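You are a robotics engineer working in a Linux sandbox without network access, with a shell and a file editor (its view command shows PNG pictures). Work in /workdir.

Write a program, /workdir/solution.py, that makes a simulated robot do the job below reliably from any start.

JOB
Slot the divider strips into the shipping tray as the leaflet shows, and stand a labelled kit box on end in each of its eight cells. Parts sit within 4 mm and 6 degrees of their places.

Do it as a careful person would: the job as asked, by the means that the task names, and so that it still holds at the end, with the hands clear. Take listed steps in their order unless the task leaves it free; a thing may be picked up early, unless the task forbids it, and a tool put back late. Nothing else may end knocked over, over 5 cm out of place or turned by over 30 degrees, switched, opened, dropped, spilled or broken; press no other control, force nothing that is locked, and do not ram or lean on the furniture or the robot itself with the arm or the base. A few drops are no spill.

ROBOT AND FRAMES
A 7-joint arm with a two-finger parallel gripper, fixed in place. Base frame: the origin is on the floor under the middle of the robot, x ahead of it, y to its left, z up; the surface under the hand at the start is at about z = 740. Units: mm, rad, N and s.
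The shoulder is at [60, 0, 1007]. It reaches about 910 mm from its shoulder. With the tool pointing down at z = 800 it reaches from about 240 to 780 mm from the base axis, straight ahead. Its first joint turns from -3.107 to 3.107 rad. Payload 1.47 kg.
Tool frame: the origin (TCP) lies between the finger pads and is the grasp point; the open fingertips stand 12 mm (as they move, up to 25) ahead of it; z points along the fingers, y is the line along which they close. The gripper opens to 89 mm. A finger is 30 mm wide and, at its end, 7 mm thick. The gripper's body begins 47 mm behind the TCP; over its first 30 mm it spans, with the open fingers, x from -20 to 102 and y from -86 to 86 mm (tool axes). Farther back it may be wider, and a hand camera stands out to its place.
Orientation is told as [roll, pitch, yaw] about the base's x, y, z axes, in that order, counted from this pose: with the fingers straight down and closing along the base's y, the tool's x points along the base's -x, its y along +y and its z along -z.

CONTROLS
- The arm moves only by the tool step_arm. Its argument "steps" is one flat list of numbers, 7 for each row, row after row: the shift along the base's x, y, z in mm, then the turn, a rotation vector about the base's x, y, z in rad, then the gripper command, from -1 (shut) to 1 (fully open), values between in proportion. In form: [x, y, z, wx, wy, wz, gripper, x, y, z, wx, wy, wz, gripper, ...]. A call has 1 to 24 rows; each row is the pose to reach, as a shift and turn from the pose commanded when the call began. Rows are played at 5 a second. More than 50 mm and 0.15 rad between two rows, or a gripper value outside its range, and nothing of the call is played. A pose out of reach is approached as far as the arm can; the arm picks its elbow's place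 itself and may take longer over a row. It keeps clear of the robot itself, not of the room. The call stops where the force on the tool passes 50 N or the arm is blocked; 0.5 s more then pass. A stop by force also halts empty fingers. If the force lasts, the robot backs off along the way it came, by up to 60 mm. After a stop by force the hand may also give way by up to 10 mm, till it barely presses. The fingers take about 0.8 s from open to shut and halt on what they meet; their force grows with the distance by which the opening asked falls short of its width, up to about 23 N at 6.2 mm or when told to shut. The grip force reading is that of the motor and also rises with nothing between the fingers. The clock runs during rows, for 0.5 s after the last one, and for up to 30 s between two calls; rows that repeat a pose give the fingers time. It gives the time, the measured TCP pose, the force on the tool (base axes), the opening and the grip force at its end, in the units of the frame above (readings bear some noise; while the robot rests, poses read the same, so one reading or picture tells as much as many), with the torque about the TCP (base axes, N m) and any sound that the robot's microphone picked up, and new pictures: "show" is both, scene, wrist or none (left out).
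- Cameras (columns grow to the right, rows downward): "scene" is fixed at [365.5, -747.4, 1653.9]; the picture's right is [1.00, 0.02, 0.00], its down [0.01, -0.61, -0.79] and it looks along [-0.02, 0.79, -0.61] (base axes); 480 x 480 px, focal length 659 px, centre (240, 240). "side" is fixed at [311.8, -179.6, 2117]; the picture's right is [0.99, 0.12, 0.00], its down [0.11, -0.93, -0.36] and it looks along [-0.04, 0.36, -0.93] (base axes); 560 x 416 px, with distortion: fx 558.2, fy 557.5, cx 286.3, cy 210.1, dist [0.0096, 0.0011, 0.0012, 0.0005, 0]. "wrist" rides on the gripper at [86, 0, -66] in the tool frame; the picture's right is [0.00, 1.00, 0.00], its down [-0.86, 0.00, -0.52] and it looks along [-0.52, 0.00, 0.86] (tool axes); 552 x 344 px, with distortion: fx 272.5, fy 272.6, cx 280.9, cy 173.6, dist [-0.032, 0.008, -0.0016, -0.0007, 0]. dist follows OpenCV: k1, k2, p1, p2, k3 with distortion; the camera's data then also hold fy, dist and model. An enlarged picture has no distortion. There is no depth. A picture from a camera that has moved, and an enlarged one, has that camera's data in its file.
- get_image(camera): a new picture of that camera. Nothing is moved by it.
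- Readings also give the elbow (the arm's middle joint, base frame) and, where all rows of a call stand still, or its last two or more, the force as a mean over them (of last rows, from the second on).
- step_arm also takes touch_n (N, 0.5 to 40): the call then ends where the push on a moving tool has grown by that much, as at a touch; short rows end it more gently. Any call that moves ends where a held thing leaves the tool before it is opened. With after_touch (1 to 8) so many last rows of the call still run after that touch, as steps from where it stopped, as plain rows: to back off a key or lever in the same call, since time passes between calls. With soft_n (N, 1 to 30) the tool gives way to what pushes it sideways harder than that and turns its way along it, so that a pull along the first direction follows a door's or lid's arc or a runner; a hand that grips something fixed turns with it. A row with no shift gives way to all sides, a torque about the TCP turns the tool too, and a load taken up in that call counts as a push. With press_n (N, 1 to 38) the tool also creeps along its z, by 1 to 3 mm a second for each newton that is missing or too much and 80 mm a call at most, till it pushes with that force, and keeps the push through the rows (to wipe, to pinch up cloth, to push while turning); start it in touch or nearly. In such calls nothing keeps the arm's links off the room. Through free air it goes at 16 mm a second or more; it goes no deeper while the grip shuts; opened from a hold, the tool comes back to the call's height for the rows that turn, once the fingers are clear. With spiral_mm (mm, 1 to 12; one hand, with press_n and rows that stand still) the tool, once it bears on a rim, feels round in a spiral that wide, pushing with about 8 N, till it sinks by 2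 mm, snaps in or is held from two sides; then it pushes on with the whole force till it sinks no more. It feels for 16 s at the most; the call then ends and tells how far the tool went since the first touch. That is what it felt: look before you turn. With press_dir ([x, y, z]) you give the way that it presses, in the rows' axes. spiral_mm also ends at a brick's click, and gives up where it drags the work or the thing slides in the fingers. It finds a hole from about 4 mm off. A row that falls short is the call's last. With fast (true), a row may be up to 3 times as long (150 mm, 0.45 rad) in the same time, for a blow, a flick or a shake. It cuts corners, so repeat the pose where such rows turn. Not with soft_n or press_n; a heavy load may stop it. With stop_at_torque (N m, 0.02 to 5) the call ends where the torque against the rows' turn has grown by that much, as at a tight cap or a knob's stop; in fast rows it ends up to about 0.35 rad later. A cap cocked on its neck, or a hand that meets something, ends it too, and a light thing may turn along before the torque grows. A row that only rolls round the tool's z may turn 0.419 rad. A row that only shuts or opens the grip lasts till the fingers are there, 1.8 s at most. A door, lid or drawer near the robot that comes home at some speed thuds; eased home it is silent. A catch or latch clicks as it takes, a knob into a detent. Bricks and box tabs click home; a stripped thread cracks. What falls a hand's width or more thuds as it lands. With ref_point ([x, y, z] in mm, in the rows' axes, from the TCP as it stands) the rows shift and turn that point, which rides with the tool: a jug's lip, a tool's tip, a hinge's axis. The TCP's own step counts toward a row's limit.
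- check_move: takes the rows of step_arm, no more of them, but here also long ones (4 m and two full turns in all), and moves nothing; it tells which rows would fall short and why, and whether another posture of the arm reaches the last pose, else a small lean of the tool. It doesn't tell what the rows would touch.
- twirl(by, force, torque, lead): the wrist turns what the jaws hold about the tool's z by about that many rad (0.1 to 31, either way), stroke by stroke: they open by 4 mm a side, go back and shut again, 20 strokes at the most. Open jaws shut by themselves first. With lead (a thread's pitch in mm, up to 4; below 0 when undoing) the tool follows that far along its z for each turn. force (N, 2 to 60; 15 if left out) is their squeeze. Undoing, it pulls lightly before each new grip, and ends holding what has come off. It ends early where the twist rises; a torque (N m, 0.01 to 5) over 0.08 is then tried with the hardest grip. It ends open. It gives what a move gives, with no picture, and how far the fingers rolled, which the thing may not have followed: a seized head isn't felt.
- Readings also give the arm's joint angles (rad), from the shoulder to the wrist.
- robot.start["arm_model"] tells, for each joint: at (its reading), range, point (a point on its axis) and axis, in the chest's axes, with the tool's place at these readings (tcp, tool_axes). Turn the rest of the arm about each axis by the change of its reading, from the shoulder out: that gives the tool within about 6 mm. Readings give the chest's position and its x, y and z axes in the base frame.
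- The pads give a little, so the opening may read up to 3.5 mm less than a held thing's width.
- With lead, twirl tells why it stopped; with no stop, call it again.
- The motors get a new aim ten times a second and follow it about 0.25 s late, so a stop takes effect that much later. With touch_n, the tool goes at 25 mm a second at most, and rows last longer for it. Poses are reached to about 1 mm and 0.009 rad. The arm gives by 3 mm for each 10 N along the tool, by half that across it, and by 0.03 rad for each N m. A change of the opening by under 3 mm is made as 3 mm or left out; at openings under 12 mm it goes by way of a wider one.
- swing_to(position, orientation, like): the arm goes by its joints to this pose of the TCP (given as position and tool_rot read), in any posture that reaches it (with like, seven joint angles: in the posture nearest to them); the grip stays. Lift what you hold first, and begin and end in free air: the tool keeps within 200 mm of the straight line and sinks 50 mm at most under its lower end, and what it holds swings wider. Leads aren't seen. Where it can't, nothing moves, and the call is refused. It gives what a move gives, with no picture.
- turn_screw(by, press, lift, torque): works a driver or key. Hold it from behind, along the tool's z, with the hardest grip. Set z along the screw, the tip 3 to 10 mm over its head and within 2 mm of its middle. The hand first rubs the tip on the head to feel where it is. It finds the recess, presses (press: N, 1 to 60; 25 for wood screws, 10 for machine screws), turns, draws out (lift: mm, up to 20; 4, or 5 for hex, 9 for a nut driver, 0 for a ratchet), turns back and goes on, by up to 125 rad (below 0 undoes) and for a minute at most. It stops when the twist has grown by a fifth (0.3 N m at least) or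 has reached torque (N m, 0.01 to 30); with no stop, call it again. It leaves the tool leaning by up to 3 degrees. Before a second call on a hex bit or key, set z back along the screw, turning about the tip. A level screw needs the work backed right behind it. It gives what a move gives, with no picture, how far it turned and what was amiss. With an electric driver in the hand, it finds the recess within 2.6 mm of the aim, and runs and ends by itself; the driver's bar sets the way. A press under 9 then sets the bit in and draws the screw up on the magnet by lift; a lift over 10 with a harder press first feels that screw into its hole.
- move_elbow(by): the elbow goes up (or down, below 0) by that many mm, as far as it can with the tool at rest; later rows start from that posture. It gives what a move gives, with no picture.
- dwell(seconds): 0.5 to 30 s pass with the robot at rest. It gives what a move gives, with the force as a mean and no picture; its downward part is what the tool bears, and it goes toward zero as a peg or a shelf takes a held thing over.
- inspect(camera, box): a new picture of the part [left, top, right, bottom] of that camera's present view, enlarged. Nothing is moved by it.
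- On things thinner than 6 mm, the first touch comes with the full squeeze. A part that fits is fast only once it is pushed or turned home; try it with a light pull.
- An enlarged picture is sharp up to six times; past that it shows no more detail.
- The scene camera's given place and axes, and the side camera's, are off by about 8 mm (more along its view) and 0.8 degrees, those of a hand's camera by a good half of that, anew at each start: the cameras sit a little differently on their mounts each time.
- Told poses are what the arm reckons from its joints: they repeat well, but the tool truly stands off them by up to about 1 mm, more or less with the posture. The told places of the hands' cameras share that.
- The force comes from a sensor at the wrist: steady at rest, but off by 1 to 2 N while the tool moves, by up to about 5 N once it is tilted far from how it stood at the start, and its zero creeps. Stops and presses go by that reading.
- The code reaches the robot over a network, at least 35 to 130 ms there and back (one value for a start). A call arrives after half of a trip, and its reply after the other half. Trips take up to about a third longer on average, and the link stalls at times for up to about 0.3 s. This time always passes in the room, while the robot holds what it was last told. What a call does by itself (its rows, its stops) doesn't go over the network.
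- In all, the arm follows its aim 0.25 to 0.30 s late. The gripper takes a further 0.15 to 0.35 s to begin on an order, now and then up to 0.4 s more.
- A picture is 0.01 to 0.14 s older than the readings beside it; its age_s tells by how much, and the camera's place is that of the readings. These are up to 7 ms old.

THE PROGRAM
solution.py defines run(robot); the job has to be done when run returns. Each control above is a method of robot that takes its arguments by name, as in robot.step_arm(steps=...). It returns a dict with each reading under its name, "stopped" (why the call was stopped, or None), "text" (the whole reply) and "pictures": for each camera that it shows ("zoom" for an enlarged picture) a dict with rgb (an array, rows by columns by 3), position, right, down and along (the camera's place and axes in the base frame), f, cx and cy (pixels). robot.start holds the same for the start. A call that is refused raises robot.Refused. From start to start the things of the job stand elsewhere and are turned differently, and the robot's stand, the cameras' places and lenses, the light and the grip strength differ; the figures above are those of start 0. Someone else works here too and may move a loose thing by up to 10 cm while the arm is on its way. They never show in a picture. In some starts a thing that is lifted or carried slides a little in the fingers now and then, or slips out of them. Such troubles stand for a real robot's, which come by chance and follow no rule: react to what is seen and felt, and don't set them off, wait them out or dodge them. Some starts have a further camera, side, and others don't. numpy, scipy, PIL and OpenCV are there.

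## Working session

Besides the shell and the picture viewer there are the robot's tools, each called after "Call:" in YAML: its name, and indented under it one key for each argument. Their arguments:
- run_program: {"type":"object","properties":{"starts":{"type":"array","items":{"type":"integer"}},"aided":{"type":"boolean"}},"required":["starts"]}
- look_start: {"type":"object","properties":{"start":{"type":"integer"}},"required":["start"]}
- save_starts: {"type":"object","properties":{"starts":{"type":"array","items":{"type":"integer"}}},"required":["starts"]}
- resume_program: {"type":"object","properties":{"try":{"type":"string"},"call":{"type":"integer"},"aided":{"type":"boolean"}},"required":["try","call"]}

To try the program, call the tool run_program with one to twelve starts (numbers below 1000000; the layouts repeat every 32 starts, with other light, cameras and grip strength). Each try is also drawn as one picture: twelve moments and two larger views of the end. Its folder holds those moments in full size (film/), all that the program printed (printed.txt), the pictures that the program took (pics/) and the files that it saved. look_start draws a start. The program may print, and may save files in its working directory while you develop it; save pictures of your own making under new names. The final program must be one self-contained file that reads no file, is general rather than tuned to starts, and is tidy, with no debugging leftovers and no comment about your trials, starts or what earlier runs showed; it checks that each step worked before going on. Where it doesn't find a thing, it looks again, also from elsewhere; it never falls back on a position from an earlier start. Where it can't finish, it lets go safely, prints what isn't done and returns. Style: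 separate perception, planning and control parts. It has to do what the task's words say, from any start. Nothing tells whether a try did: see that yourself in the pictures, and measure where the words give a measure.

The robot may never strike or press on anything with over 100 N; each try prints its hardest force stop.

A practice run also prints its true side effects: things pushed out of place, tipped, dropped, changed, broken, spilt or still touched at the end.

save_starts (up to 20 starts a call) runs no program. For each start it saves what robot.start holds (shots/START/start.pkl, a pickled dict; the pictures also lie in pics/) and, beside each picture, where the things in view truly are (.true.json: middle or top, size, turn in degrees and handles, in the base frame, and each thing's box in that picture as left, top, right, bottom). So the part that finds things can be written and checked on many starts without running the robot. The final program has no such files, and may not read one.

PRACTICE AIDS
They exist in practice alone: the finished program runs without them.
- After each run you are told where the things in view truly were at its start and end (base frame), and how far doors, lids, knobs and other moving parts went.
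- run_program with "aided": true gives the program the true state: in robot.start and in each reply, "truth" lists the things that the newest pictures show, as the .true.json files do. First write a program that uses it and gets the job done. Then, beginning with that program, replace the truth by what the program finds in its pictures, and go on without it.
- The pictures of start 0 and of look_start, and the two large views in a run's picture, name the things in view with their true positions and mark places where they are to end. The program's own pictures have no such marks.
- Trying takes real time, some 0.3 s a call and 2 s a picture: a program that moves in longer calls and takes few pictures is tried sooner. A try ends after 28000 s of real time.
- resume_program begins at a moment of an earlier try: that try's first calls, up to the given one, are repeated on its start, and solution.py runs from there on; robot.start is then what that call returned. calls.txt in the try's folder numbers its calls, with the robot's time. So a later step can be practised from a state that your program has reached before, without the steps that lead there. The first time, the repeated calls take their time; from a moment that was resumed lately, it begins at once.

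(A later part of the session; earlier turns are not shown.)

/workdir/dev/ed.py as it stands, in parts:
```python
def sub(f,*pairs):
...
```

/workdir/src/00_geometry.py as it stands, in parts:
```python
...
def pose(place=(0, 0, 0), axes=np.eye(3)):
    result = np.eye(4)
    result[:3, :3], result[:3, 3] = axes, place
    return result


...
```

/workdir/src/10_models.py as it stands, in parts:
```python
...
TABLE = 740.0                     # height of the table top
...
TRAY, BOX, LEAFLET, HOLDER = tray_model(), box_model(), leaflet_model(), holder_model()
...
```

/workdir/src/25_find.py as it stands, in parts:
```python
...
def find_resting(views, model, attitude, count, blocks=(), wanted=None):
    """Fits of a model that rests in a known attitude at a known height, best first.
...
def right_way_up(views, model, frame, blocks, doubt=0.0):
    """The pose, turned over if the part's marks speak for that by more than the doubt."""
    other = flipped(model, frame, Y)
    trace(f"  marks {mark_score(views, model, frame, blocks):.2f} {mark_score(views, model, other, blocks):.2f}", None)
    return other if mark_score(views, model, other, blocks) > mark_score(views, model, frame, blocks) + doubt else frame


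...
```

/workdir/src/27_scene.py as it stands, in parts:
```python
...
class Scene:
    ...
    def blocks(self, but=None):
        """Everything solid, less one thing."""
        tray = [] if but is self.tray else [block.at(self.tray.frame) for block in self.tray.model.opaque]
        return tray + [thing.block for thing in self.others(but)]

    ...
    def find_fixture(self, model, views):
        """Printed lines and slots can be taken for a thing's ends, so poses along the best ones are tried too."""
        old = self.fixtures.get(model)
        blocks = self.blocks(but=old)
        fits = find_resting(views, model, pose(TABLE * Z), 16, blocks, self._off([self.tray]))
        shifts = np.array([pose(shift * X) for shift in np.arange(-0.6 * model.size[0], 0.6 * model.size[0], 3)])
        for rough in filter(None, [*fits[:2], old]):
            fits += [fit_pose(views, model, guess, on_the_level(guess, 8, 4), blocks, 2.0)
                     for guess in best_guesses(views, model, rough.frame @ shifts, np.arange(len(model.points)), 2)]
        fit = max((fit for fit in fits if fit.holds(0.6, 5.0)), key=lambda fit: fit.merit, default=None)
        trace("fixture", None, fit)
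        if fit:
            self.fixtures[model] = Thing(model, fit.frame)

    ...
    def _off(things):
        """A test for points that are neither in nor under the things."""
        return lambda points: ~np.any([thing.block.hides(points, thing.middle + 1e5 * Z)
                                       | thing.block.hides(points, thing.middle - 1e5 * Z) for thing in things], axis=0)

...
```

```bash
cd /workdir && diff <(sed -n '/^def mark_score/,/^def find_lying/p' runs/063_start115/solution.py) <(sed -n '/^def mark_score/,/^def find_lying/p' src/25_find.py); diff <(sed -n '/def _find_again/,/def survey/p' runs/063_start115/solution.py) <(sed -n '/def _find_again/,/def survey/p' src/27_scene.py); cat dev/t22.py; cat build.sh final.sh res.sh; cat dev/exp12.py; cat dev/brief2.sh
```

```text
2c2
<     """How well the model's marks show where they would be at this pose."""
---
>     """How well the model's marks show where they would be at this pose; one that doesn't show counts against it."""
7,9c7,10
<         if frontal > 0.25 and view.sees(points, blocks).all():
<             bright, dark = sample(view.channel(mark.channel), view.project(points)[0]).mean(axis=1)
<             total += frontal * np.clip(bright - dark, -0.3, 0.3)
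---
>         seen = view.sees(points, blocks).all(axis=0)
>         if frontal > 0.25 and seen.sum() > 2:
>             bright, dark = sample(view.channel(mark.channel), view.project(points[:, seen])[0]).mean(axis=1)
>             total += frontal * seen.mean() * (np.clip(bright - dark, -0.3, 0.3) - 0.04)
13,16c14,23
< def right_way_up(views, model, frame, blocks):
<     """Fits a part whose outline is known: its edges tell its front from its back, its marks its top from its foot."""
<     def flipped(frame, axis):
<         return frame @ turned_about(np.eye(4), model.hull.frame[:3, 3], np.pi * axis)
---
> def flipped(model, frame, axis):
>     """The pose after half a turn about the part's middle."""
>     return frame @ turned_about(np.eye(4), model.hull.frame[:3, 3], np.pi * axis)
> 
> 
> def right_way_up(views, model, frame, blocks, doubt=0.0):
>     """The pose, turned over if the part's marks speak for that by more than the doubt."""
>     other = flipped(model, frame, Y)
>     trace(f"  marks {mark_score(views, model, frame, blocks):.2f} {mark_score(views, model, other, blocks):.2f}", None)
>     return other if mark_score(views, model, other, blocks) > mark_score(views, model, frame, blocks) + doubt else frame
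18,22c25,30
<     frame = max((fit_freely(views, model, flipped(frame, axis), blocks, 4, 2) for axis in (0 * Z, Z)),
<                 key=lambda fit: fit.merit).frame
<     trace(f"  marks {mark_score(views, model, frame, blocks):.2f} {mark_score(views, model, flipped(frame, Y), blocks):.2f}", None)
<     frame = max((frame, flipped(frame, Y)), key=lambda frame: mark_score(views, model, frame, blocks))
<     return fit_freely(views, model, frame, blocks, 4, 2)
---
> 
> def fit_any_way(views, model, frame, blocks, doubt=0.0):
>     """Fits a part whose outline is known: its edges tell its front from its back, its marks its top from its foot."""
>     fit = max((fit_freely(views, model, flipped(model, frame, axis), blocks, 4, 2) for axis in (0 * Z, Z)),
>               key=lambda fit: fit.merit)
>     return fit_freely(views, model, right_way_up(views, model, fit.frame, blocks, doubt), blocks, 4, 2)
5a6
>                 rough = right_way_up(views, old.model, rough, self.blocks(), doubt=0.3)
12c13
<             self._add(right_way_up(views, part.model, part.frame, self.blocks()))
---
>             self._add(fit_any_way(views, part.model, part.frame, self.blocks(), doubt=0.1))
"""replays every survey of a run; compares with the truth"""
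exec(open('/workdir/dev/off.py').read())
import io
for d in sys.argv[1:]:
    d,_,lim=d.partition(':'); R=Run(d); n=0
    swings=[k for k,(nm,kw,r) in enumerate(R.log) if nm=='swing_to' and abs(kw['position'][2]-1110)<1]
    for a in swings[1:]:
        b=next((k for k in range(a,len(R.log)) if R.log[k][2].get('state') and not R.log[k][2]['state']['stale']),None)
        if b is None or not R.files: continue
        V=[v for v in R.views(a,b) if v.cam=='wrist']
        if len(V)<7: continue
        old=R.packer(a).scene; sc=R.packer(b).scene; buf=io.StringIO()
        with contextlib.redirect_stdout(buf): sc.survey(V,old.loose)
        T={tuple(np.round(np.array(t['centre'])/5)):t for v in V for t in v.truth if 'box' in t['name'] or 'divider' in t['name']}.values()
        out=[]
        for p in sc.loose:
            t=min(T,key=lambda t:np.linalg.norm(p.middle-t['centre'])); e=np.linalg.norm(p.middle-t['centre']); dt=tilt_of(p.frame)/DEG-t['tilt']
            if e>4 or abs(dt)>6 or t['tilt']>3: out.append(f"{p.model.name[:5]} err {e:.0f} tilt {tilt_of(p.frame)/DEG:.0f}/{t['tilt']}")
        print(d,a,'lack',[sc.lacking(m) for m in (WHITE,BEIGE,BOX)],out,[l[8:] for l in buf.getvalue().split('\n') if 'marks' in l],flush=True)
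        n+=1
        if lim and n>=int(lim): break
#!/bin/bash
# build.sh [extra files...]
cd /workdir; cat src/*.py "$@" > solution.py; python3 -m py_compile solution.py && wc -l solution.py
#!/bin/bash
cd /workdir; cat src/*.py | grep -vE '^\s*trace\(|# dev$' > solution.py; python3 -m py_compile solution.py && wc -l solution.py
#!/bin/bash
# res.sh folder call [exp]
cd /workdir; printf "MOVES = 14\nRESUME = ('$1', $2)\n" > dev/cfg.py; ./build.sh dev/trace.py dev/drop.py dev/cfg.py ${3:-dev/exp9.py} dev/harness.py


def experiment(p, rec):
    emulate(p, rec, [0, 1, 2, 3], salt=1, span=(2.5, 7.5))
    emulate(p, rec, list(range(4, 12)), salt=3, span=(3.5, 9.5))
    print('NOT DONE' if p.pack() else 'DONE')
#!/bin/bash
cd /workdir; for a in "$@"; do for d in runs/$a*; do echo "== ${d#runs/}"; grep -nE "^--- |^rest|^roll|blocked|Looking again|DROP|FILLED|DONE|CRASH|heard|Error|Not done" $d/printed.txt | grep -vE "Take .* tilt 0 cost" | sed -E 's/\] \[.*heard/] heard/' | cut -c1-140; done; done
```

```bash
cd /workdir && cat dev/ed.py && cat src/10_models.py && cat dev/drop.py dev/harness.py dev/trace.py
```

```text
def sub(f,*pairs):
    import glob
    f=glob.glob('/workdir/src/'+f+'*')[0] if f[0].isdigit() else f
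    s=open(f).read()
    for a,b in zip(pairs[::2],pairs[1::2]):
        if isinstance(a,tuple):
            i=s.index(a[0]); j=s.index(a[1],i) if a[1] else len(s); s=s[:i]+b+s[j:]
        else:
            assert s.count(a)==1,(f,a,s.count(a)); s=s.replace(a,b)
    open(f,'w').write(s)
# ======================================================================================
# Part models. A part's origin is the middle of its foot, x runs along it and z points up.
# ======================================================================================

TABLE = 740.0                     # height of the table top
TRAY_SIZE = (230.0, 216.0, 70.0)
BOX_SIZE = (98.0, 42.0, 150.0)
WALL = 10.0                       # tray wall with its grooved liner
FLOOR = 5.0                       # tray floor, and the bottom of the holder's slots
PITCH = 50.0                      # from one cross strip to the next
GREY, BROWN, WARM = (0.3, 0.4, 0.3), (1.3, -0.5, -0.3), (1.5, 0.0, -1.5)
EDGE, EITHER, BEAD = range(3)     # brighter on its inward side; brighter on either side; a bright line

# Two short lines (their middles, and their common run) of which the first looks brighter from the side
# `facing`. Marks tell a part's top from its foot.
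Mark = collections.namedtuple("Mark", "bright dark run facing channel")


class Model:
    """What a part looks like: points on its edges and bright lines, and the blocks that hide them.

    `channel` weighs red, green and blue so that the part stands out bright.
    """

    def __init__(self, name, size, channel, spacing):
        self.name, self.size = name, np.asarray(size, float)
        self.channel, self.spacing = tuple(channel), spacing
        self.hull = Block(pose(Z * self.size[2] / 2), self.size / 2)
        self.opaque, self.straights, self.marks = [], [], []
        self.points, self.tangents, self.across, self.facing = (np.zeros((0, 3)) for _ in range(4))
        self.widths, self.weights, self.kinds = np.zeros(0), np.zeros(0), np.zeros(0, int)

    def skin(self):
        return self.hull.skin(8.0)

    @property
    def pieces(self):
        return [self]

    def at(self, frame):
        """The model's looks at a pose."""
        moved = copy.copy(self)
        moved.points, moved.opaque = apply(frame, self.points), [block.at(frame) for block in self.opaque]
        moved.tangents, moved.across, moved.facing = np.array([self.tangents, self.across, self.facing]) @ frame[:3, :3].T
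        return moved

    def add(self, kind, corners, across=(0, 0, 0), width=0.0, facing=(0, 0, 0), weight=1.0):
        """A line through the corners, which shows only from the side `facing` if that is given.

        `across` points inward from an edge, or draws a bead out sideways.
        """
        corners = np.asarray(corners, float)
        lengths = np.linalg.norm(np.diff(corners, axis=0), axis=1)
        marks = np.concatenate([[0], np.cumsum(lengths)])
        count = max(3, int(round(marks[-1] / self.spacing)))
        where = (np.arange(count) + 0.5) / count * marks[-1]
        piece = np.searchsorted(marks, where) - 1
        tangents = unit(np.diff(corners, axis=0))[piece]
        self.points = np.vstack([self.points, corners[piece] + tangents * (where - marks[piece])[:, None]])
        self.tangents = np.vstack([self.tangents, tangents])
        self.across = np.vstack([self.across, np.tile(across, (count, 1))])
        self.facing = np.vstack([self.facing, np.tile(facing, (count, 1))])
        self.widths = np.append(self.widths, np.full(count, width))
        self.weights = np.append(self.weights, np.full(count, weight))
        self.kinds = np.append(self.kinds, np.full(count, kind))
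        self.straights += [corners[k:k + 2] for k in np.flatnonzero(lengths > 30)]

    def outline(self, kind, corners):
        """The sides of a rectangle."""
        corners = np.asarray(corners, float)
        for a, b in zip(corners, np.roll(corners, -1, axis=0)):
            self.add(kind, [a, b], unit(corners.mean(axis=0) - (a + b) / 2))


def tray_model(contents=()):
    """The tray with the parts that are seated in it. Its rim doesn't stand out from its outer faces."""
    model = Model("tray", TRAY_SIZE, BROWN, 4.0)
    height = Z * TRAY_SIZE[2]
    for out, along, grooves in ((X, Y, (-PITCH, 0, PITCH)), (Y, X, (0,))):
        half_out, half_along = model.hull.half @ out, model.hull.half @ along
        for side in (out, -out):
            outer, inner = side * half_out + height, side * (half_out - WALL) + height
            ends = [outer - along * half_along, outer + along * half_along]
            model.add(EDGE, ends, -side, facing=-side)
            model.add(EDGE, ends - height, Z, facing=side)
            stops = [WALL - half_along - 4, *grooves, half_along - WALL + 4]
            for a, b in zip(stops, stops[1:]):
                model.add(EDGE, [inner + along * (a + 7), inner + along * (b - 7)], side)
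            model.opaque.append(Block.between(inner - along * half_along - height, ends[1]))
    model.opaque += [part.block for part in contents]
    strips = [part for part in contents if part.model is not BOX]
    if len(strips) == 4:
        for strip, side, half in itertools.product(strips, (-1, 1), (-1, 1)):
            ends = apply(strip.block.frame, strip.block.half * [(0.05 * half, side, 1), (0.9 * half, side, 1)])
            if all(box.block.distance(ends).max() > 9 for box in contents if box.model is BOX):
                model.add(EDGE, ends, -side * strip.frame[:3, 1])
    return model


def strip_model(name, length, upper_slots, lower_slots):
    model = Model(name, (length, 4.0, 88.0), GREY, 4.0)
    model.opaque.append(model.hull)
    end, face, top = length / 2, 2.0, 88.0
    stops = [-end - 6, *upper_slots, end + 6]
    for side in (-1, 1):
        y, x = side * face, side * end
        for a, b in zip(stops, stops[1:]):
            model.add(EDGE, [(a + 7, y, top), (b - 7, y, top)], -side * Y)
        model.add(EDGE, [(x, -0.6, top), (x, 0.6, top)], -side * X, weight=5.0)
        model.add(EITHER, [(x, -0.6, 0), (x, 0.6, 0)], weight=5.0)
        model.add(EITHER, [(-end, y, top), (-end, y, 0), (end, y, 0), (end, y, top)])
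        for slots, low, high in ((upper_slots, top / 2, top - 4), (lower_slots, 4, top / 2)):
            for slot, flank in itertools.product(slots, (-2.75, 2.75)):
                model.add(EITHER, [(slot + flank, y, low), (slot + flank, y, high)])
                gap = np.array([slot, y, (low + high) / 2])
                model.marks.append(Mark(gap + 3 * flank * X, gap, 14 * Z, side * Y, GREY))
    return model


def rounded_ring(y, left, right, bottom, top, bend):
    """The corners of a rounded rectangle across the y axis."""
    middles = [(right - bend, top - bend), (left + bend, top - bend),
               (left + bend, bottom + bend), (right - bend, bottom + bend)]
    ring = [(x + bend * np.cos(angle), y, z + bend * np.sin(angle))
            for quarter, (x, z) in enumerate(middles)
            for angle in (quarter + np.linspace(0, 1, 5)) * np.pi / 2]
    return ring + ring[:1]


def box_model():
    """A clear box with its lid and label toward -y and its latches toward x.

    Inside are a tan carton and a teal one, which has a pale diamond on its top.
    """
    model = Model("kit box", BOX_SIZE, (0.5, 0.0, 0.5), 4.0)
    model.opaque.append(Block.between((-40, -17, -2), (38, 17, 131)))
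    model.add(BEAD, rounded_ring(20.1, -42.6, 40.4, 5.1, 144.9, 8.8), width=1.7)
    model.add(BEAD, rounded_ring(-10.4, -47.8, 46.1, 0.2, 149.8, 13.5), 2 * Y, width=2.0)
    model.add(BEAD, rounded_ring(-19.6, -46.3, 44.1, 1.8, 148.2, 11.4), width=2.5)
    model.add(BEAD, rounded_ring(-20.2, -31.7, 29.5, 18.5, 131.5, 2.0), width=1.2)
    diamond = np.array([28.3, 6.7, 132.6])
    model.outline(EDGE, [diamond + 6.1 * tip for tip in (X, Y, -X, -Y)])
    model.marks = [Mark((9, -20.5, 94), (-10, -20.5, 56), 6 * Z, -Y, GREY),
                   Mark((-28, -5, 75), (28, -4, 75), 25 * Z, -Y, WARM),
                   Mark((-15, 15, 66), (28, 17, 66), 22 * Z, Y, WARM),
                   Mark((48, -4, 116), (48, -4, 95), 4 * Z, X, GREY),
                   Mark((48, -4, 32), (48, -4, 53), 4 * Z, X, GREY),
                   Mark((-39, 5, 75), (-45, 20, 75), 20 * Z, -X, WARM),
                   Mark(diamond, diamond + (7, 7, 0), 2 * X, Z, GREY)]
    return model


def leaflet_model():
    """An A3 board that leans back; its origin is the middle of its lower edge."""
    model = Model("leaflet", (420.0, 4.0, 297.0), GREY, 10.0)
    lean = pose(4.8 * Z, turn(-29.3 * DEG * X))
    model.hull = model.hull.at(lean)
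    model.outline(EDGE, apply(lean, [(-210, 0, 0), (210, 0, 0), (210, 0, 297), (-210, 0, 297)]))
    return model


def holder_model():
    """The wooden block in whose slots the strips stand."""
    model = Model("strip holder", (120.0, 230.0, 22.0), BROWN, 4.0)
    model.opaque.append(model.hull)
    model.outline(EDGE, [(-60, -115, 22), (60, -115, 22), (60, 115, 22), (-60, 115, 22)])
    return model


class Thing:
    """A model at a pose."""

    def __init__(self, model, frame):
        self.model, self.frame = model, frame

    @property
    def block(self):
        return self.model.hull.at(self.frame)

    @property
    def middle(self):
        return self.block.frame[:3, 3]

    @property
    def upright(self):
        return tilt_of(self.frame) < 7 * DEG

    def overlaps(self, other, gap=3.0):
        """Whether the two can't both be there."""
        core = Block(self.block.frame, np.maximum(self.block.half - 7, 0.1))
        return other.block.distance(core.skin(8.0)).min() < gap


class Group:
    """Several things that are fitted as one model."""

    def __init__(self, things):
        self.pieces = [thing.model.at(thing.frame) for thing in things]
        self.points = np.vstack([piece.points for piece in self.pieces])
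        opaque = [block for piece in self.pieces for block in piece.opaque]
        for piece in self.pieces:
            piece.opaque = opaque


TRAY, BOX, LEAFLET, HOLDER = tray_model(), box_model(), leaflet_model(), holder_model()
WHITE = strip_model("white strip", 203.0, (-PITCH, 0, PITCH), ())
BEIGE = strip_model("beige strip", 217.0, (), (0,))

# The places in the tray's frame, in the leaflet's order: the white strip, the beige strips across
# it, the left column of boxes and then the right one, with their labels to the front.
PLACES = [Thing(WHITE, level_pose(0, 0, FLOOR + 2, 90 * DEG)),
          *(Thing(BEIGE, level_pose(0, row * PITCH, FLOOR + 2, 0)) for row in (1, 0, -1)),
          *(Thing(BOX, level_pose(x, row * PITCH, FLOOR, 0))
            for x in (-53.5, 53.5) for row in (1.5, 0.5, -0.5, -1.5))]




def emulate(p, rec, picks, salt=0, span=(2.5, 7.5)):
    """Opens the fingers once in mid-carry, as a stand-in for a slip."""
    rng = np.random.default_rng(int(abs(rec.start['pictures']['scene']['position'][0]) * 1000) + salt)
    which, when = rng.choice(picks), rng.uniform(*span)
    print('DROP plan', which, round(when, 1))
    st = dict(t0=None, done=False)
    plain = p.arm._call
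    def call(control, **kw):
        if not p.held: st['t0'] = None
        elif st['t0'] is None: st['t0'] = p.arm.reading['t']
        if not st['done'] and p.held and len(p.scene.seated) == which and 'steps' in kw:
            rows = np.reshape(kw['steps'], (-1, 7))
            k = int(max(0, (st['t0'] + when - rec.log[-1][2].get('t', p.arm.reading['t'])) / 0.2))
            if k < len(rows) - 2:
                st['done'] = True
                rows = rows[:k + 4]; rows[k:, 6] = 2 * (p.held.model.size[1] + 9) / 89 - 1
                with contextlib.suppress(Trouble): plain(control, **dict(kw, steps=rows.ravel().tolist()))
                with contextlib.suppress(Trouble): plain(control, steps=[0, 0, 0, 0, 0, 0, -1])
                print('DROP at call', len(rec.log) - 1, apply(inverse(p.scene.tray.frame), (p.arm.tool @ p.hold)[:3, 3]))
                raise Trouble('the held thing left the tool (emulated)')
        return plain(control, **kw)
    p.arm._call = call
    return st
def report(p, rec, since):
    T = {}
    for n, k, r in rec.log[since:]:
        for t in r.get('truth', []): T[(t['name'], tuple(np.round(np.array(t['centre']) / 8)))] = t
    back = inverse(p.scene.tray.frame)
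    for t in T.values():
        if t['tilt'] > 4 and ('box' in t['name'] or 'divider' in t['name']):
            near = min(p.scene.loose, key=lambda x: np.linalg.norm(x.middle - t['centre']), default=None)
            print('TRUE', t['name'][:12], 'tray frame', apply(back, t['centre']).round(), 'r', round(radius(t['centre'])), 'tilt', t['tilt'], t['foot_top_z'],
                  'found', near and (near.model.name[:5], (near.middle - t['centre']).round(1), round(tilt_of(near.frame) / DEG), round(np.arcsin(abs(near.frame[2, 1])) / DEG)))


import pickle as _pk, traceback as _tb, time as _tm, copy as _cp
_MODELS = {m.name: m for m in (BOX, WHITE, BEIGE, LEAFLET, HOLDER)}
def _snap(p):
    if p is None or not getattr(p, 'scene', None): return None
    s = p.scene
    return _cp.deepcopy(dict(mount=p.cameras.mount, offset=p.cameras.offset, tray=s.tray.frame, seated=[PLACES.index(x) for x in s.seated],
                loose=[(t.model.name, t.frame) for t in s.loose], fixtures=[(t.model.name, t.frame) for t in s.fixtures.values()],
                table=None if s.table is None else s.table.points[s.table.vertices], upset=p.upset, stale=p.stale, bearing=p.work_bearing, hold=p.hold, asked=p.arm.asked_opening,
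                held=s.loose.index(p.held) if p.held in s.loose else None))
def _restore(p, d):
    p.cameras.mount, p.cameras.offset, p.work_bearing = d['mount'], d['offset'], d['bearing']
    s = p.scene = Scene(d['tray'])
    for k in d['seated']: s.mark(PLACES[k], True)
    s.loose = [Thing(_MODELS[n], f) for n, f in d['loose']]
    s.fixtures = {_MODELS[n]: Thing(_MODELS[n], f) for n, f in d['fixtures']}
    s.table = None if d.get('table') is None else ConvexHull(d['table']); p.upset = d.get('upset'); p.hold = d['hold']; p.arm.asked_opening = d['asked']
    p.held = None if d['held'] is None else s.loose[d['held']]
class _Rec:
    def __init__(s, r):
        s._r = r; s.start = r.start; s.Refused = r.Refused; s.packer = None; s.hook = None; s.truth = []
        s.log = [('start', {}, s._strip(r.start))]
    def _strip(s, rep):
        d = dict(rep); d['pictures'] = {k: {a: b for a, b in v.items() if a != 'rgb'} for k, v in rep.get('pictures', {}).items()}
        return d
    def __getattr__(s, name):
        def call(**kw):
            s.log[-1][2]['state'] = _snap(s.packer)
            if s.hook: kw = s.hook(name, kw)
            rep = getattr(s._r, name)(**kw)
            s.log.append((name, kw, s._strip(rep)))
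            if rep.get('truth') and rep.get('pictures'): s.truth = rep['truth']
            if 'position' in rep and name != 'inspect':
                print('  #%d t%.0f' % (len(s.log) - 1, rep['t']), rep['position'], rep['tool_rot'], rep['contact_force'], rep['opening'], (rep['stopped'] or '')[11:60], *[l for l in rep['text'].split('\n') if l.startswith(('heard', 'out of'))])
            return rep
        return call
def _match(start):
    return RESUME[0], RESUME[1], _pk.load(open(f'/workdir/runs/{RESUME[0]}/log.pkl', 'rb'))
def run(robot):
    rec = _Rec(robot)
    np.set_printoptions(precision=2, suppress=True, linewidth=200)
    g = globals()
    try:
        if robot.start.get('t') != 0:
            folder, call, old = _match(robot.start); print('resumed', folder, call)
            rec.start = _pk.load(open(f'/workdir/runs/{folder}/first.pkl', 'rb'))
            p = Packer(rec)
            rec.log = old[:call + 1]
            for n, k, r in rec.log: r['earlier'] = True
            p.arm.reading = [r for n, k, r in rec.log if n != 'inspect' and 'position' in r][-1]
            _restore(p, old[call][2]['state']); p.stale = old[call][2]['state'].get('stale', p.scene.table is None)
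        else:
            p = Packer(rec)
        _pk.dump(rec.start, open('first.pkl', 'wb'))
        rec.packer = p
        if 'experiment' in g: experiment(p, rec)
        else: print('NOT DONE' if p.pack() else 'DONE')
    except Exception:
        print('CRASH', _tb.format_exc())
    rec.log[-1][2]['state'] = _snap(rec.packer)
    _pk.dump(rec.log, open('log.pkl', 'wb'))
    import resource; print('cpu', _tm.process_time(), 'MB', resource.getrusage(0).ru_maxrss // 1024)
    print(' ' * 3000)


def trace(tag, thing, *fits):
    out = []
    for f in fits:
        if f is None: continue
        d = f.frame if thing is None else inverse(thing.frame) @ f.frame
        out.append('%s s%.2f n%d d%.1f [%s]' % (getattr(f.model, 'name', 'group')[:5], f.support, f.count, f.doubt, ' '.join('%.1f' % v for v in np.r_[d[:3, 3], rotvec_of(d) / DEG])))
    print(tag, ' | '.join(out))
```

```bash
cd /workdir && cp -r src keep/src_063b && python3 - <<'E'
exec(open('/workdir/dev/ed.py').read())
sub('27', """                rough = right_way_up(views, old.model, rough, self.blocks(), doubt=0.3)
""", """                if old.model is not BOX:
                    rough = right_way_up(views, old.model, rough, self.blocks(), doubt=0.3)
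""",
"""        fits = find_resting(views, model, pose(TABLE * Z), 16, blocks, self._off([self.tray]))
""", """        others = [self.tray] + [thing for thing in self.fixtures.values() if thing is not old]
        fits = find_resting(views, model, pose(TABLE * Z), 16, blocks, self._off(others))
""")
E
grep -n "find_fixture" src/*.py; ./build.sh dev/trace.py dev/drop.py dev/exp12.py dev/harness.py; tail -30 runs/063_start114/printed.txt | cut -c1-200
```

```text
src/27_scene.py:118:    def find_fixture(self, model, views):
src/27_scene.py:175:        self.find_fixture(LEAFLET, views)
src/27_scene.py:180:        self.find_fixture(HOLDER, views)
2399 solution.py
  #712 t1251 [248.8, 364.0, 1059.1] [-0.002, -0.199, 2.871] [0.7, -0.5, 0.0] 88.8 
  #713 t1255 [153.0, 475.3, 1058.1] [-0.246, -0.009, -1.639] [1.0, -0.7, 0.1] 88.8 
  #714 t1259 [8.1, 557.0, 1059.3] [0.0, 0.299, 0.115] [0.9, -0.8, -0.1] 88.8 
  #716 t1262 [196.5, 542.6, 1058.5] [0.0, 0.3, -0.213] [0.8, -0.6, -0.3] 88.8 
  #718 t1264 [368.5, 467.0, 1059.3] [0.0, 0.298, -0.555] [0.8, -0.3, -0.3] 88.8 
  #720 t1267 [506.5, 336.8, 1058.5] [0.002, 0.302, -0.892] [0.9, -0.2, 0.0] 88.8 
  #722 t1270 [593.3, 169.4, 1059.0] [0.002, 0.304, -1.234] [0.8, 0.2, -0.3] 88.8 
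  #724 t1272 [619.5, -16.8, 1058.6] [0.0, 0.296, -1.572] [0.9, 0.2, 0.3] 88.8 
  #726 t1275 [581.4, -202.8, 1059.1] [-0.003, 0.302, -1.913] [0.6, 0.3, 0.4] 88.8 
find tray tray s0.92 n1764 d0.1 [-0.0 -0.1 0.0 0.0 0.0 0.0]
at place beige s0.28 n272 d0.5 [-7.7 1.6 -9.4 -0.0 -0.8 0.3]
at place kit b s0.09 n86 d3.1 [8.8 -3.2 -11.9 -1.3 0.1 -0.6]
at place kit b s0.11 n80 d2.7 [5.6 2.2 -11.4 -1.7 1.7 -1.5]
at place kit b s0.08 n70 d2.1 [9.3 3.7 10.2 0.1 -0.5 0.5]
at place kit b s0.06 n70 d2.0 [8.2 -6.8 -11.0 0.7 -0.0 -1.6]
at place kit b s0.10 n60 d2.3 [-11.4 -6.2 6.1 0.0 1.9 3.1]
at place kit b s0.13 n69 d2.7 [-8.4 2.0 -3.4 -0.7 0.3 3.1]
at place kit b s0.12 n79 d2.3 [-4.7 4.0 8.7 0.5 -0.0 -2.1]
at place kit b s0.08 n65 d2.3 [-10.5 -7.5 -1.0 0.1 1.2 2.6]
fixture leafl s1.00 n232 d0.2 [567.3 342.4 740.0 0.0 0.0 -43.4]
fixture strip s0.95 n635 d0.2 [599.1 97.0 740.0 0.0 0.0 148.1]
add True kit b s0.82 n817 d0.3 [293.0 684.2 740.7 0.1 0.0 -72.6]
add True beige s0.90 n996 d0.1 [162.8 306.1 741.3 -50.2 92.4 -93.1]
stock [('kit b', 243.0, 483.0, 0), ('kit b', 101.0, 535.0, 0), ('kit b', 145.0, 365.0, 0), ('kit b', 374.0, 573.0, 0), ('kit b', 58.0, 482.0, 0), ('kit b', 182.0, 424.0, 0), ('kit b', 156.0, 591.0, 0)
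Looking again: no beige strip is there to be taken.
  #729 t1306 [582.0, -202.8, 1109.9] [-0.002, -0.002, -1.915] [0.6, -0.3, 0.6] 88.8 
  #730 t1309 [403.2, 291.8, 1110.4] [0.0, -0.002, -0.862] [0.6, -0.2, 0.5] 88.8 
NOT DONE
cpu 240.037088918 MB 620
                                                                                                                                                                                                        
```

```bash
cd /workdir && cat src/30_plan.py src/33_grips.py src/40_control.py
```

```text
# ======================================================================================
# Planning: routes
# ======================================================================================

def within_reach(tool, pivot=None):
    """The tool pose, leaned outward about the pivot as far as is needed to reach it."""
    pivot = apply(tool, 40 * Z) if pivot is None else pivot
    axis = unit(np.cross(pivot - SHOULDER, Z))
    for angle in np.arange(0, 50, 0.5) * DEG:
        leaned = turned_about(tool, pivot, axis * angle)
        if spare_reach(leaned) > 0:
            break
    return leaned


def raised(tool, by):
    return within_reach(shifted(tool, by * Z))


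def way_up(tool, height):
    """Tool poses that lift the hand off the work and then bring it upright at a height."""
    rise = max(height - tool[2, 3], 0)
    clear = raised(tool, min(rise, 50 if lean_of(tool) > 40 * DEG else 150))
    top = raised(pose(tool[:3, 3], pointing_down(lean_and_heading(tool)[1])), rise)
    return sweep(tool, clear) + sweep(clear, top)


def sweep(start, goal, inward=0.0):
    """Tool poses from start to goal round the arm's first axis, wound the way the last joint allows."""
    ends = []
    for tool in (start, goal):
        lean, heading = lean_and_heading(tool)
        angle = bearing(tool[:3, 3])
        wound = angle + twist(tool)
        ends.append([angle, radius(tool[:3, 3]), tool[2, 3], wound + wrap(heading - wound), *lean])
    count = int(max(apart(start, goal)[0] / 12, abs(ends[1][3] - ends[0][3]) / 0.08)) + 2
    values = np.linspace(*ends, count)
    values[:, 1] -= inward * np.sin(np.linspace(0, np.pi, count))
    return [within_reach(pose(polar(*value[:3]), turn(value[4:]) @ pointing_down(value[3])))
            for value in values[1:-1]] + [goal]


def gaps(points, frames, blocks, most):
    """For each block nearby, its distance (up to `most`) from points that are carried through these poses."""
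    cloud = np.concatenate([apply(frame, points) for frame in frames])
    low, high = cloud.min(axis=0), cloud.max(axis=0)
    for block in blocks:
        middle, extent = block.frame[:3, 3], np.abs(block.frame[:3, :3]) @ block.half + abs(most)
        if np.all((middle + extent > low) & (middle - extent < high)):
            near = cloud[cloud[:, 2] < middle[2] + extent[2]]
            yield block.distance(near[(np.abs(near - middle) < extent).all(axis=1)]).min(initial=most)


def clearance(points, frames, blocks, most):
    return min(gaps(points, frames, blocks, most), default=most)


def is_clear(points, frames, blocks, margin):
    return all(gap >= margin for gap in gaps(points, frames, blocks, margin))


def plan_route(start, goal, points, blocks, margin):
    """Legs from start to goal: up, across at the lowest height that keeps the margin, and down."""
    best, widest = None, 4.0
    for rise, inward in itertools.product((0, 15, 30, 45, 60, 80, 100, 125, 150, 175, 220, 280), (0, 50, 110)):
        height = goal[2, 3] + rise
        first, last = raised(start, max(height - start[2, 3], 0)), raised(goal, rise)
        across = sweep(first, last, inward)
        room = clearance(points, [first, *across], blocks, margin)
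        if room > widest + 1 or room >= margin:
            best, widest = [sweep(start, first), across, sweep(last, goal)], room
        if room >= margin:
            break
    return best


def view_pose(camera_on_tool, point, distance, twisted, pitch):
    """The tool pose that has the point a little above the picture's middle, clear of the fingers."""
    axes = pointing_down(bearing(point) + twisted) @ turn(Y * pitch)
    camera = pose(axes=axes) @ camera_on_tool
    return within_reach(pose(point - apply(camera, (0, -0.09 * distance, distance)), axes), point)


def lifting_spot(scene, part):
    """Where a part is best lifted: beside the tray, away from the table's edges and well within reach."""
    side = np.sign(apply(inverse(scene.tray.frame), part.middle)[0])
    return apply(scene.tray.frame, (205 * side, 15, part.model.size[2] / 2))


def low_way(scene, box, tool):
    """Tool poses that carry a held box just over the table toward its lifting spot, as far as the way is clear."""
    way = (lifting_spot(scene, box) - box.middle) * (1, 1, 0)
    points = np.vstack([hand_points(BOX.size[1]), apply(inverse(tool) @ box.frame, BOX.skin)])
    blocks = scene.blocks(but=box)
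    margin = max(clearance(points, [tool], blocks, 12.0) - 1, 3.0)
    steps = (shifted(tool, distance * unit(way)) for distance in np.arange(10, np.linalg.norm(way), 10))
    return list(itertools.takewhile(lambda step: spare_reach(step) > 0 and is_clear(points, [step], blocks, margin), steps))


# ======================================================================================
# Planning: grips, and how parts go into the tray
# ======================================================================================

class Grip:
    """A way to take a part: tool poses in its frame, the last of them where the fingers shut.

    A grip takes the part by its faces, unless it has a `depth`: then it takes a strip by its long
    edges and reaches that far past its upper face.
    """

    def __init__(self, approach, opening, cost, depth=None):
        self.approach, self.opening, self.cost, self.depth = approach, opening, cost, depth
        self.tool, self.hold = approach[-1], inverse(approach[-1])


@functools.lru_cache
def top_grips(model):
    """Grips on a standing part, square ones cheapest; the others are for where the arm has to lean.

    A strip is taken off its middle: there the fingers miss the strip that crosses it, and the camera
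    sees its near end.
    """
    offset, bite = {BOX: (0.0, 32.0), WHITE: (27.0, 36.0), BEIGE: (34.0, 36.0)}[model]
    grips = []
    for side, pitch, skew in itertools.product((1, -1), range(-28, 29, 4), range(-24, 25, 2)):
        for gap, aside, less, cost in ((16, 0, 0, 0), (9, 0, 0, 6), (9, 0, 12, 30), (9, 2.5, 0, 40), (9, -2.5, 0, 40)):
            height = model.size[2] - bite + less + fingertips(model.size[1])
            square = pose((side * offset, aside, height), pointing_down(0 if side > 0 else np.pi))
            tool = turned_about(square, apply(square, 15 * Z), (skew * X + pitch * Y) * DEG)
            grips.append(Grip([shifted(tool, 40 * Z), tool], model.size[1] + gap + abs(skew) // 4 * 2,
                              cost + abs(pitch) + 2 * abs(skew) + 10 * (skew != 0)))
    return grips


@functools.lru_cache
def rim_grips(model):
    """Grips from all round a part's rim."""
    along, up = ((-16, -8, 0, 8, 16), (40, 58, 75, 92, 110, 128)) if model is BOX else ((-95, -45, 45, 95), (10, 30, 58, 78))
    grips = []
    for x, z, pitch, heading in itertools.product(along, up, range(-180, 180, 15), (0, np.pi)):
        tool = pose((x, 0, z), turn(pitch * DEG * Y) @ pointing_down(heading)) @ inverse(PADS)
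        if is_clear(model.skin, [inverse(tool)], body_blocks(0), 6.0):
            cost = np.hypot(x, z - model.size[2] / 2) / 4 + abs(pitch) / 2 + 4 * (x * tool[0, 0] < 0)
            approach = [tool @ pose(-back * Z) for back in (70, 35, 0)]
            grips += [Grip(approach, model.size[1] + gap, cost + extra) for gap, extra in ((22, 0), (11, 12))]
    return grips


@functools.lru_cache
def edge_grips(model):
    """Grips on a strip that lies flat. It only just fits into the open hand, so one finger goes down
    beside it first and pushes it a little, and then the other one is swung down."""
    grips = []
    half_width, thickness = model.size[2] / 2, model.size[1]
    for face, heading, side, x in itertools.product((1, -1), (0, np.pi), (1, -1), (0, -20, 20, -45, 45, -70, 70)):
        underside = model.hull.frame @ pose(x * X, turn(face * np.pi / 2 * X)) @ pose(-thickness / 2 * Z)
        for depth, cost in ((16, 0), (10, 8), (1, 45)):
            level = pose((thickness - depth + fingertips(FULL_OPENING)) * Z, pointing_down(heading))
            rolled = turned_about(level, -side * half_width * Y, side * np.arcsin((depth + 8) / FULL_OPENING) * X)
            steps = ((rolled, -4, 45), (rolled, -4, 0), (rolled, 1, 0), (level, 4 + 4 * (depth < thickness), 0))
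            grip = Grip([underside @ shifted(tool, (0, side * y, z)) for tool, y, z in steps],
                        FULL_OPENING, 60 + cost + abs(x) * 0.7, depth)
            grip.hold = inverse(underside @ level)
            grips.append(grip)
    return grips


def bite_of(model, hold):
    """How far the fingertips reach over the top edge of a held part."""
    return model.size[2] - apply(inverse(hold), fingertips(model.size[1]) * Z)[2]


def is_balanced(model, frame, hold, leeway=0.0):
    """Whether a part that is held so at this pose hangs under the pads; else a box's weight turns it between them."""
    lever = (frame @ (inverse(hold) @ PADS - model.hull.frame))[:2, 3]
    return model is not BOX or np.linalg.norm(lever) < 19 + leeway + 14 * fit_for_tray(model, hold)


def can_lower(model, frame, hold, leeway=0.0):
    """Whether a part that is held so can be put down at this pose, given room."""
    most_lean = leeway + (77 if model is BOX else 94)
    return lean_of(frame @ inverse(hold)) < most_lean * DEG and is_balanced(model, frame, hold, leeway)


def fit_for_tray(model, hold):
    """Whether a part that is held so can be put into the tray: flat between the pads, and by its top edge."""
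    offset, bite = abs(inverse(hold)[0, 3]), bite_of(model, hold)
    if model is BOX:
        return abs(hold[2, 1]) < 2 * DEG and lean_of(hold) < 18 * DEG and 17 < bite < 45
    return lean_of(hold) < 36 * DEG and 8 < bite < 50 and (18 if model is BEIGE else 0) < offset < 70


def placing_pose(model, target, hold, tray):
    """The pose in which a held part is best brought to the target, and what speaks against it.

    The camera sees the tray best from outside its rim.
    """
    options = []
    for frame in like_poses(model, target):
        tool = frame @ inverse(hold)
        inward = tool[:3, 0] @ (tray[:3, 3] - target[:3, 3]) > 20
        awkward = abs(twist(tool)) > TWIST_LIMIT or spare_reach(shifted(tool, 100 * Z)) < 0
        options.append((frame, 5 * inward + abs(twist(tool)) + 100 * awkward))
    return min(options, key=lambda option: option[1])


def entry_height(scene, place):
    """How far above its place a part is when it enters, and when it is clear of all that is in the tray."""
    tops = [TRAY_SIZE[2]] + [other.block.corners()[:, 2].max() for other in scene.seated]
    return max(top for top in tops if top < BOX.size[2]) - place.frame[2, 3], max(tops) - place.frame[2, 3]


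def release_offset(scene, place, hold):
    """Where to let go, from the place (tray's axes): beside a seated box only the fingertips have room."""
    sides = [np.sign(other.frame[1, 3] - place.frame[1, 3]) for other in scene.seated
             if other.model is place.model is BOX and apart(other.frame, place.frame)[0] < 1.1 * PITCH]
    if not sides:
        return -2.0 * Z
    return np.array([0, -0.5 * sum(sides), bite_of(BOX, hold) + 16 * abs(hold[0, 2]) - 6.5])


# ======================================================================================
# Control
# ======================================================================================

class Trouble(Exception):
    """A step didn't go as planned."""


class Arm:
    """Moves the tool through poses and works the gripper."""

    ROW_TIME, ROW_TURN, ROWS = 0.2, 0.14, 20

    def __init__(self, robot):
        self.robot = robot
        self.reading = robot.start
        self.asked_opening = robot.start["opening"]

    @property
    def tool(self):
        spin = Rotation.from_euler("xyz", self.reading["tool_rot"]).as_matrix()
        return pose(self.reading["position"], spin @ pointing_down(np.pi))

    @property
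    def opening(self):
        return self.reading["opening"]

    def _call(self, control, **arguments):
        """Makes a call; tells whether it ended early at a touch that was asked for."""
        try:
            self.reading = control(**arguments)
        except self.robot.Refused as refusal:
            raise Trouble(f"a move was refused: {refusal}") from refusal
        stopped = self.reading["stopped"]
        if stopped and not ("touch_n" in arguments and "as was asked" in stopped):
            raise Trouble(f"the arm {stopped}")
        return bool(stopped)

    def _play(self, rows, **options):
        start, steps = self.tool, []
        give = np.linalg.norm(self.reading["contact_force"])
        for row in rows:
            steps += [*(row[:3, 3] - start[:3, 3]), *rotvec_of(row[:3, :3] @ start[:3, :3].T),
                      np.clip(2 * self.asked_opening / FULL_OPENING - 1, -1, 1)]
        touched = self._call(self.robot.step_arm, steps=[float(value) for value in steps], **options)
        if not touched and "press_n" not in options and not is_near(self.tool, rows[-1], 6 + give, 3):
            raise Trouble("the arm fell short of its goal")
        return touched

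    def follow(self, path, speed=200.0, touch=None):
        """Goes through tool poses, easing in and out; with `touch` (N) it tells whether it ended at a touch."""
        path = [self.tool, *path]
        lengths = [max(np.divide(apart(a, b), (speed * self.ROW_TIME, self.ROW_TURN))) for a, b in zip(path, path[1:])]
        marks = np.concatenate([[0], np.cumsum(np.maximum(lengths, 1e-6))])
        places = interp1d(marks, np.array(path)[:, :3, 3], axis=0)
        turns = Slerp(marks, Rotation.from_matrix(np.array(path)[:, :3, :3]))
        cuts = np.linspace(0, marks[-1], int(marks[-1] // self.ROWS) + 2)
        for begin, end in zip(cuts, cuts[1:]):
            count = int(np.ceil(end - begin))
            paces = np.ones(count) if touch else np.r_[0.3, 0.7, np.ones(count - 1), 0.6, 0.2, 0]
            stops = np.minimum(begin + (end - begin) * np.cumsum(paces) / paces.sum(), end)
            rows = [pose(place, axes) for place, axes in zip(places(stops), turns(stops).as_matrix())]
            if self._play(rows, **({"touch_n": touch} if touch else {})):
                return True
        return False

    def move(self, goal, **how):
        return self.follow([goal], **how)

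    def settle(self, goal):
        """Goes to a pose and takes out most of what the arm misses it by."""
        for share in (1.0, 0.6, 0.6):
            distance, angle = apart(self.tool, goal)
            if distance < 0.55 and angle < 0.005:
                break
            miss = inverse(self.tool) @ goal
            share = share if distance > 1.5 else 0.6
            self.move(nudged(self.tool, share * np.r_[miss[:3, 3], rotvec_of(miss)]), speed=80.0)

    def press(self, force, path=(), rows=4):
        """Presses down on what the fingers touch, and keeps that push along a path of close poses."""
        start = self.tool
        pressing = {"press_n": force, "press_dir": [0, 0, -1]}
        if rows:
            self._play([start] * rows, **pressing)
        for first in range(0, len(path), self.ROWS):
            sunk = self.tool[2, 3] - (path[first - 1] if first else start)[2, 3]
            self._play([shifted(tool, sunk * Z) for tool in path[first:first + self.ROWS]], **pressing)

    def grip(self, opening):
        self.asked_opening = opening
        self._play([self.tool])

    @property
    def askew(self):
        """Whether the elbow has drifted out of the arm's upright plane."""
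        return abs(self.reading["joint angles"][2]) > 0.35

    def raise_elbow(self):
        """Brings the elbow back toward the arm's plane, with the tool at rest."""
        if self.askew:
            self._call(self.robot.move_elbow, by=150)

    def swing(self, goal):
        """Goes by the joints to a pose in free air, and has the elbow in the arm's plane there."""
        joints = self.reading["joint angles"]
        spin = Rotation.from_matrix(goal[:3, :3] @ pointing_down(np.pi).T)
        like = [bearing(apply(goal, LAST_JOINT)), joints[1], 0, joints[3], 0, abs(joints[5]), -twist(goal)]
        self._call(self.robot.swing_to, position=goal[:3, 3].tolist(), orientation=spin.as_euler("xyz").tolist(),
                   like=[float(angle) for angle in like])


class Cameras:
    """Takes views with the hand's camera and with the fixed one."""

    def __init__(self, robot, arm):
        self.robot, self.arm = robot, arm
        self.mount = np.eye(4)   # how the hand's camera sits, from its told pose
        self.offset = None       # the move from the fixed camera's told pose to its true one, once known
        self.first = {name: View(robot.start["pictures"][name], np.eye(4)) for name in ("wrist", "scene")}
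        self.on_tool = inverse(arm.tool) @ self.first["wrist"].told

    def near(self):
        reply = self.robot.inspect(camera="wrist", box=[0, 0, *self.first["wrist"].rgb.shape[1::-1]])
        fingers = [block.grown(0.5).at(self.arm.tool) for block in finger_blocks(self.arm.opening + 2)]
        return View(reply["pictures"]["zoom"], self.mount, fingers)

    def afar(self, point, span=380.0):
        """An enlarged view from the fixed camera, `span` mm wide round a point."""
        arm, whole = self.arm, self.first["scene"]
        offset = np.eye(4) if self.offset is None else self.offset
        pixel, depth = whole.project(apply(inverse(offset), point))
        size = np.array(whole.rgb.shape[1::-1])
        half = int(min(span * whole.focal / depth, *size) / 2)
        middle = np.clip(pixel.astype(int), half, size - half)
        reply = self.robot.inspect(camera="scene", box=np.r_[middle - half, middle + half].tolist())
        hand = [block.at(arm.tool) for block in finger_blocks(arm.opening) + body_blocks(arm.opening)]
        view = View(reply["pictures"]["zoom"], np.eye(4), hand + arm_blocks(arm.tool, arm.reading["elbow"]))
        view.mount = inverse(view.told) @ offset @ view.told
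        return view

    def fixed(self, point):
        """The fixed camera's view of a point in a list, which is empty unless that camera's pose is known well."""
        return [] if self.offset is None else [self.afar(point)]

    def both(self, point):
        return [self.near(), *self.fixed(point)]
```

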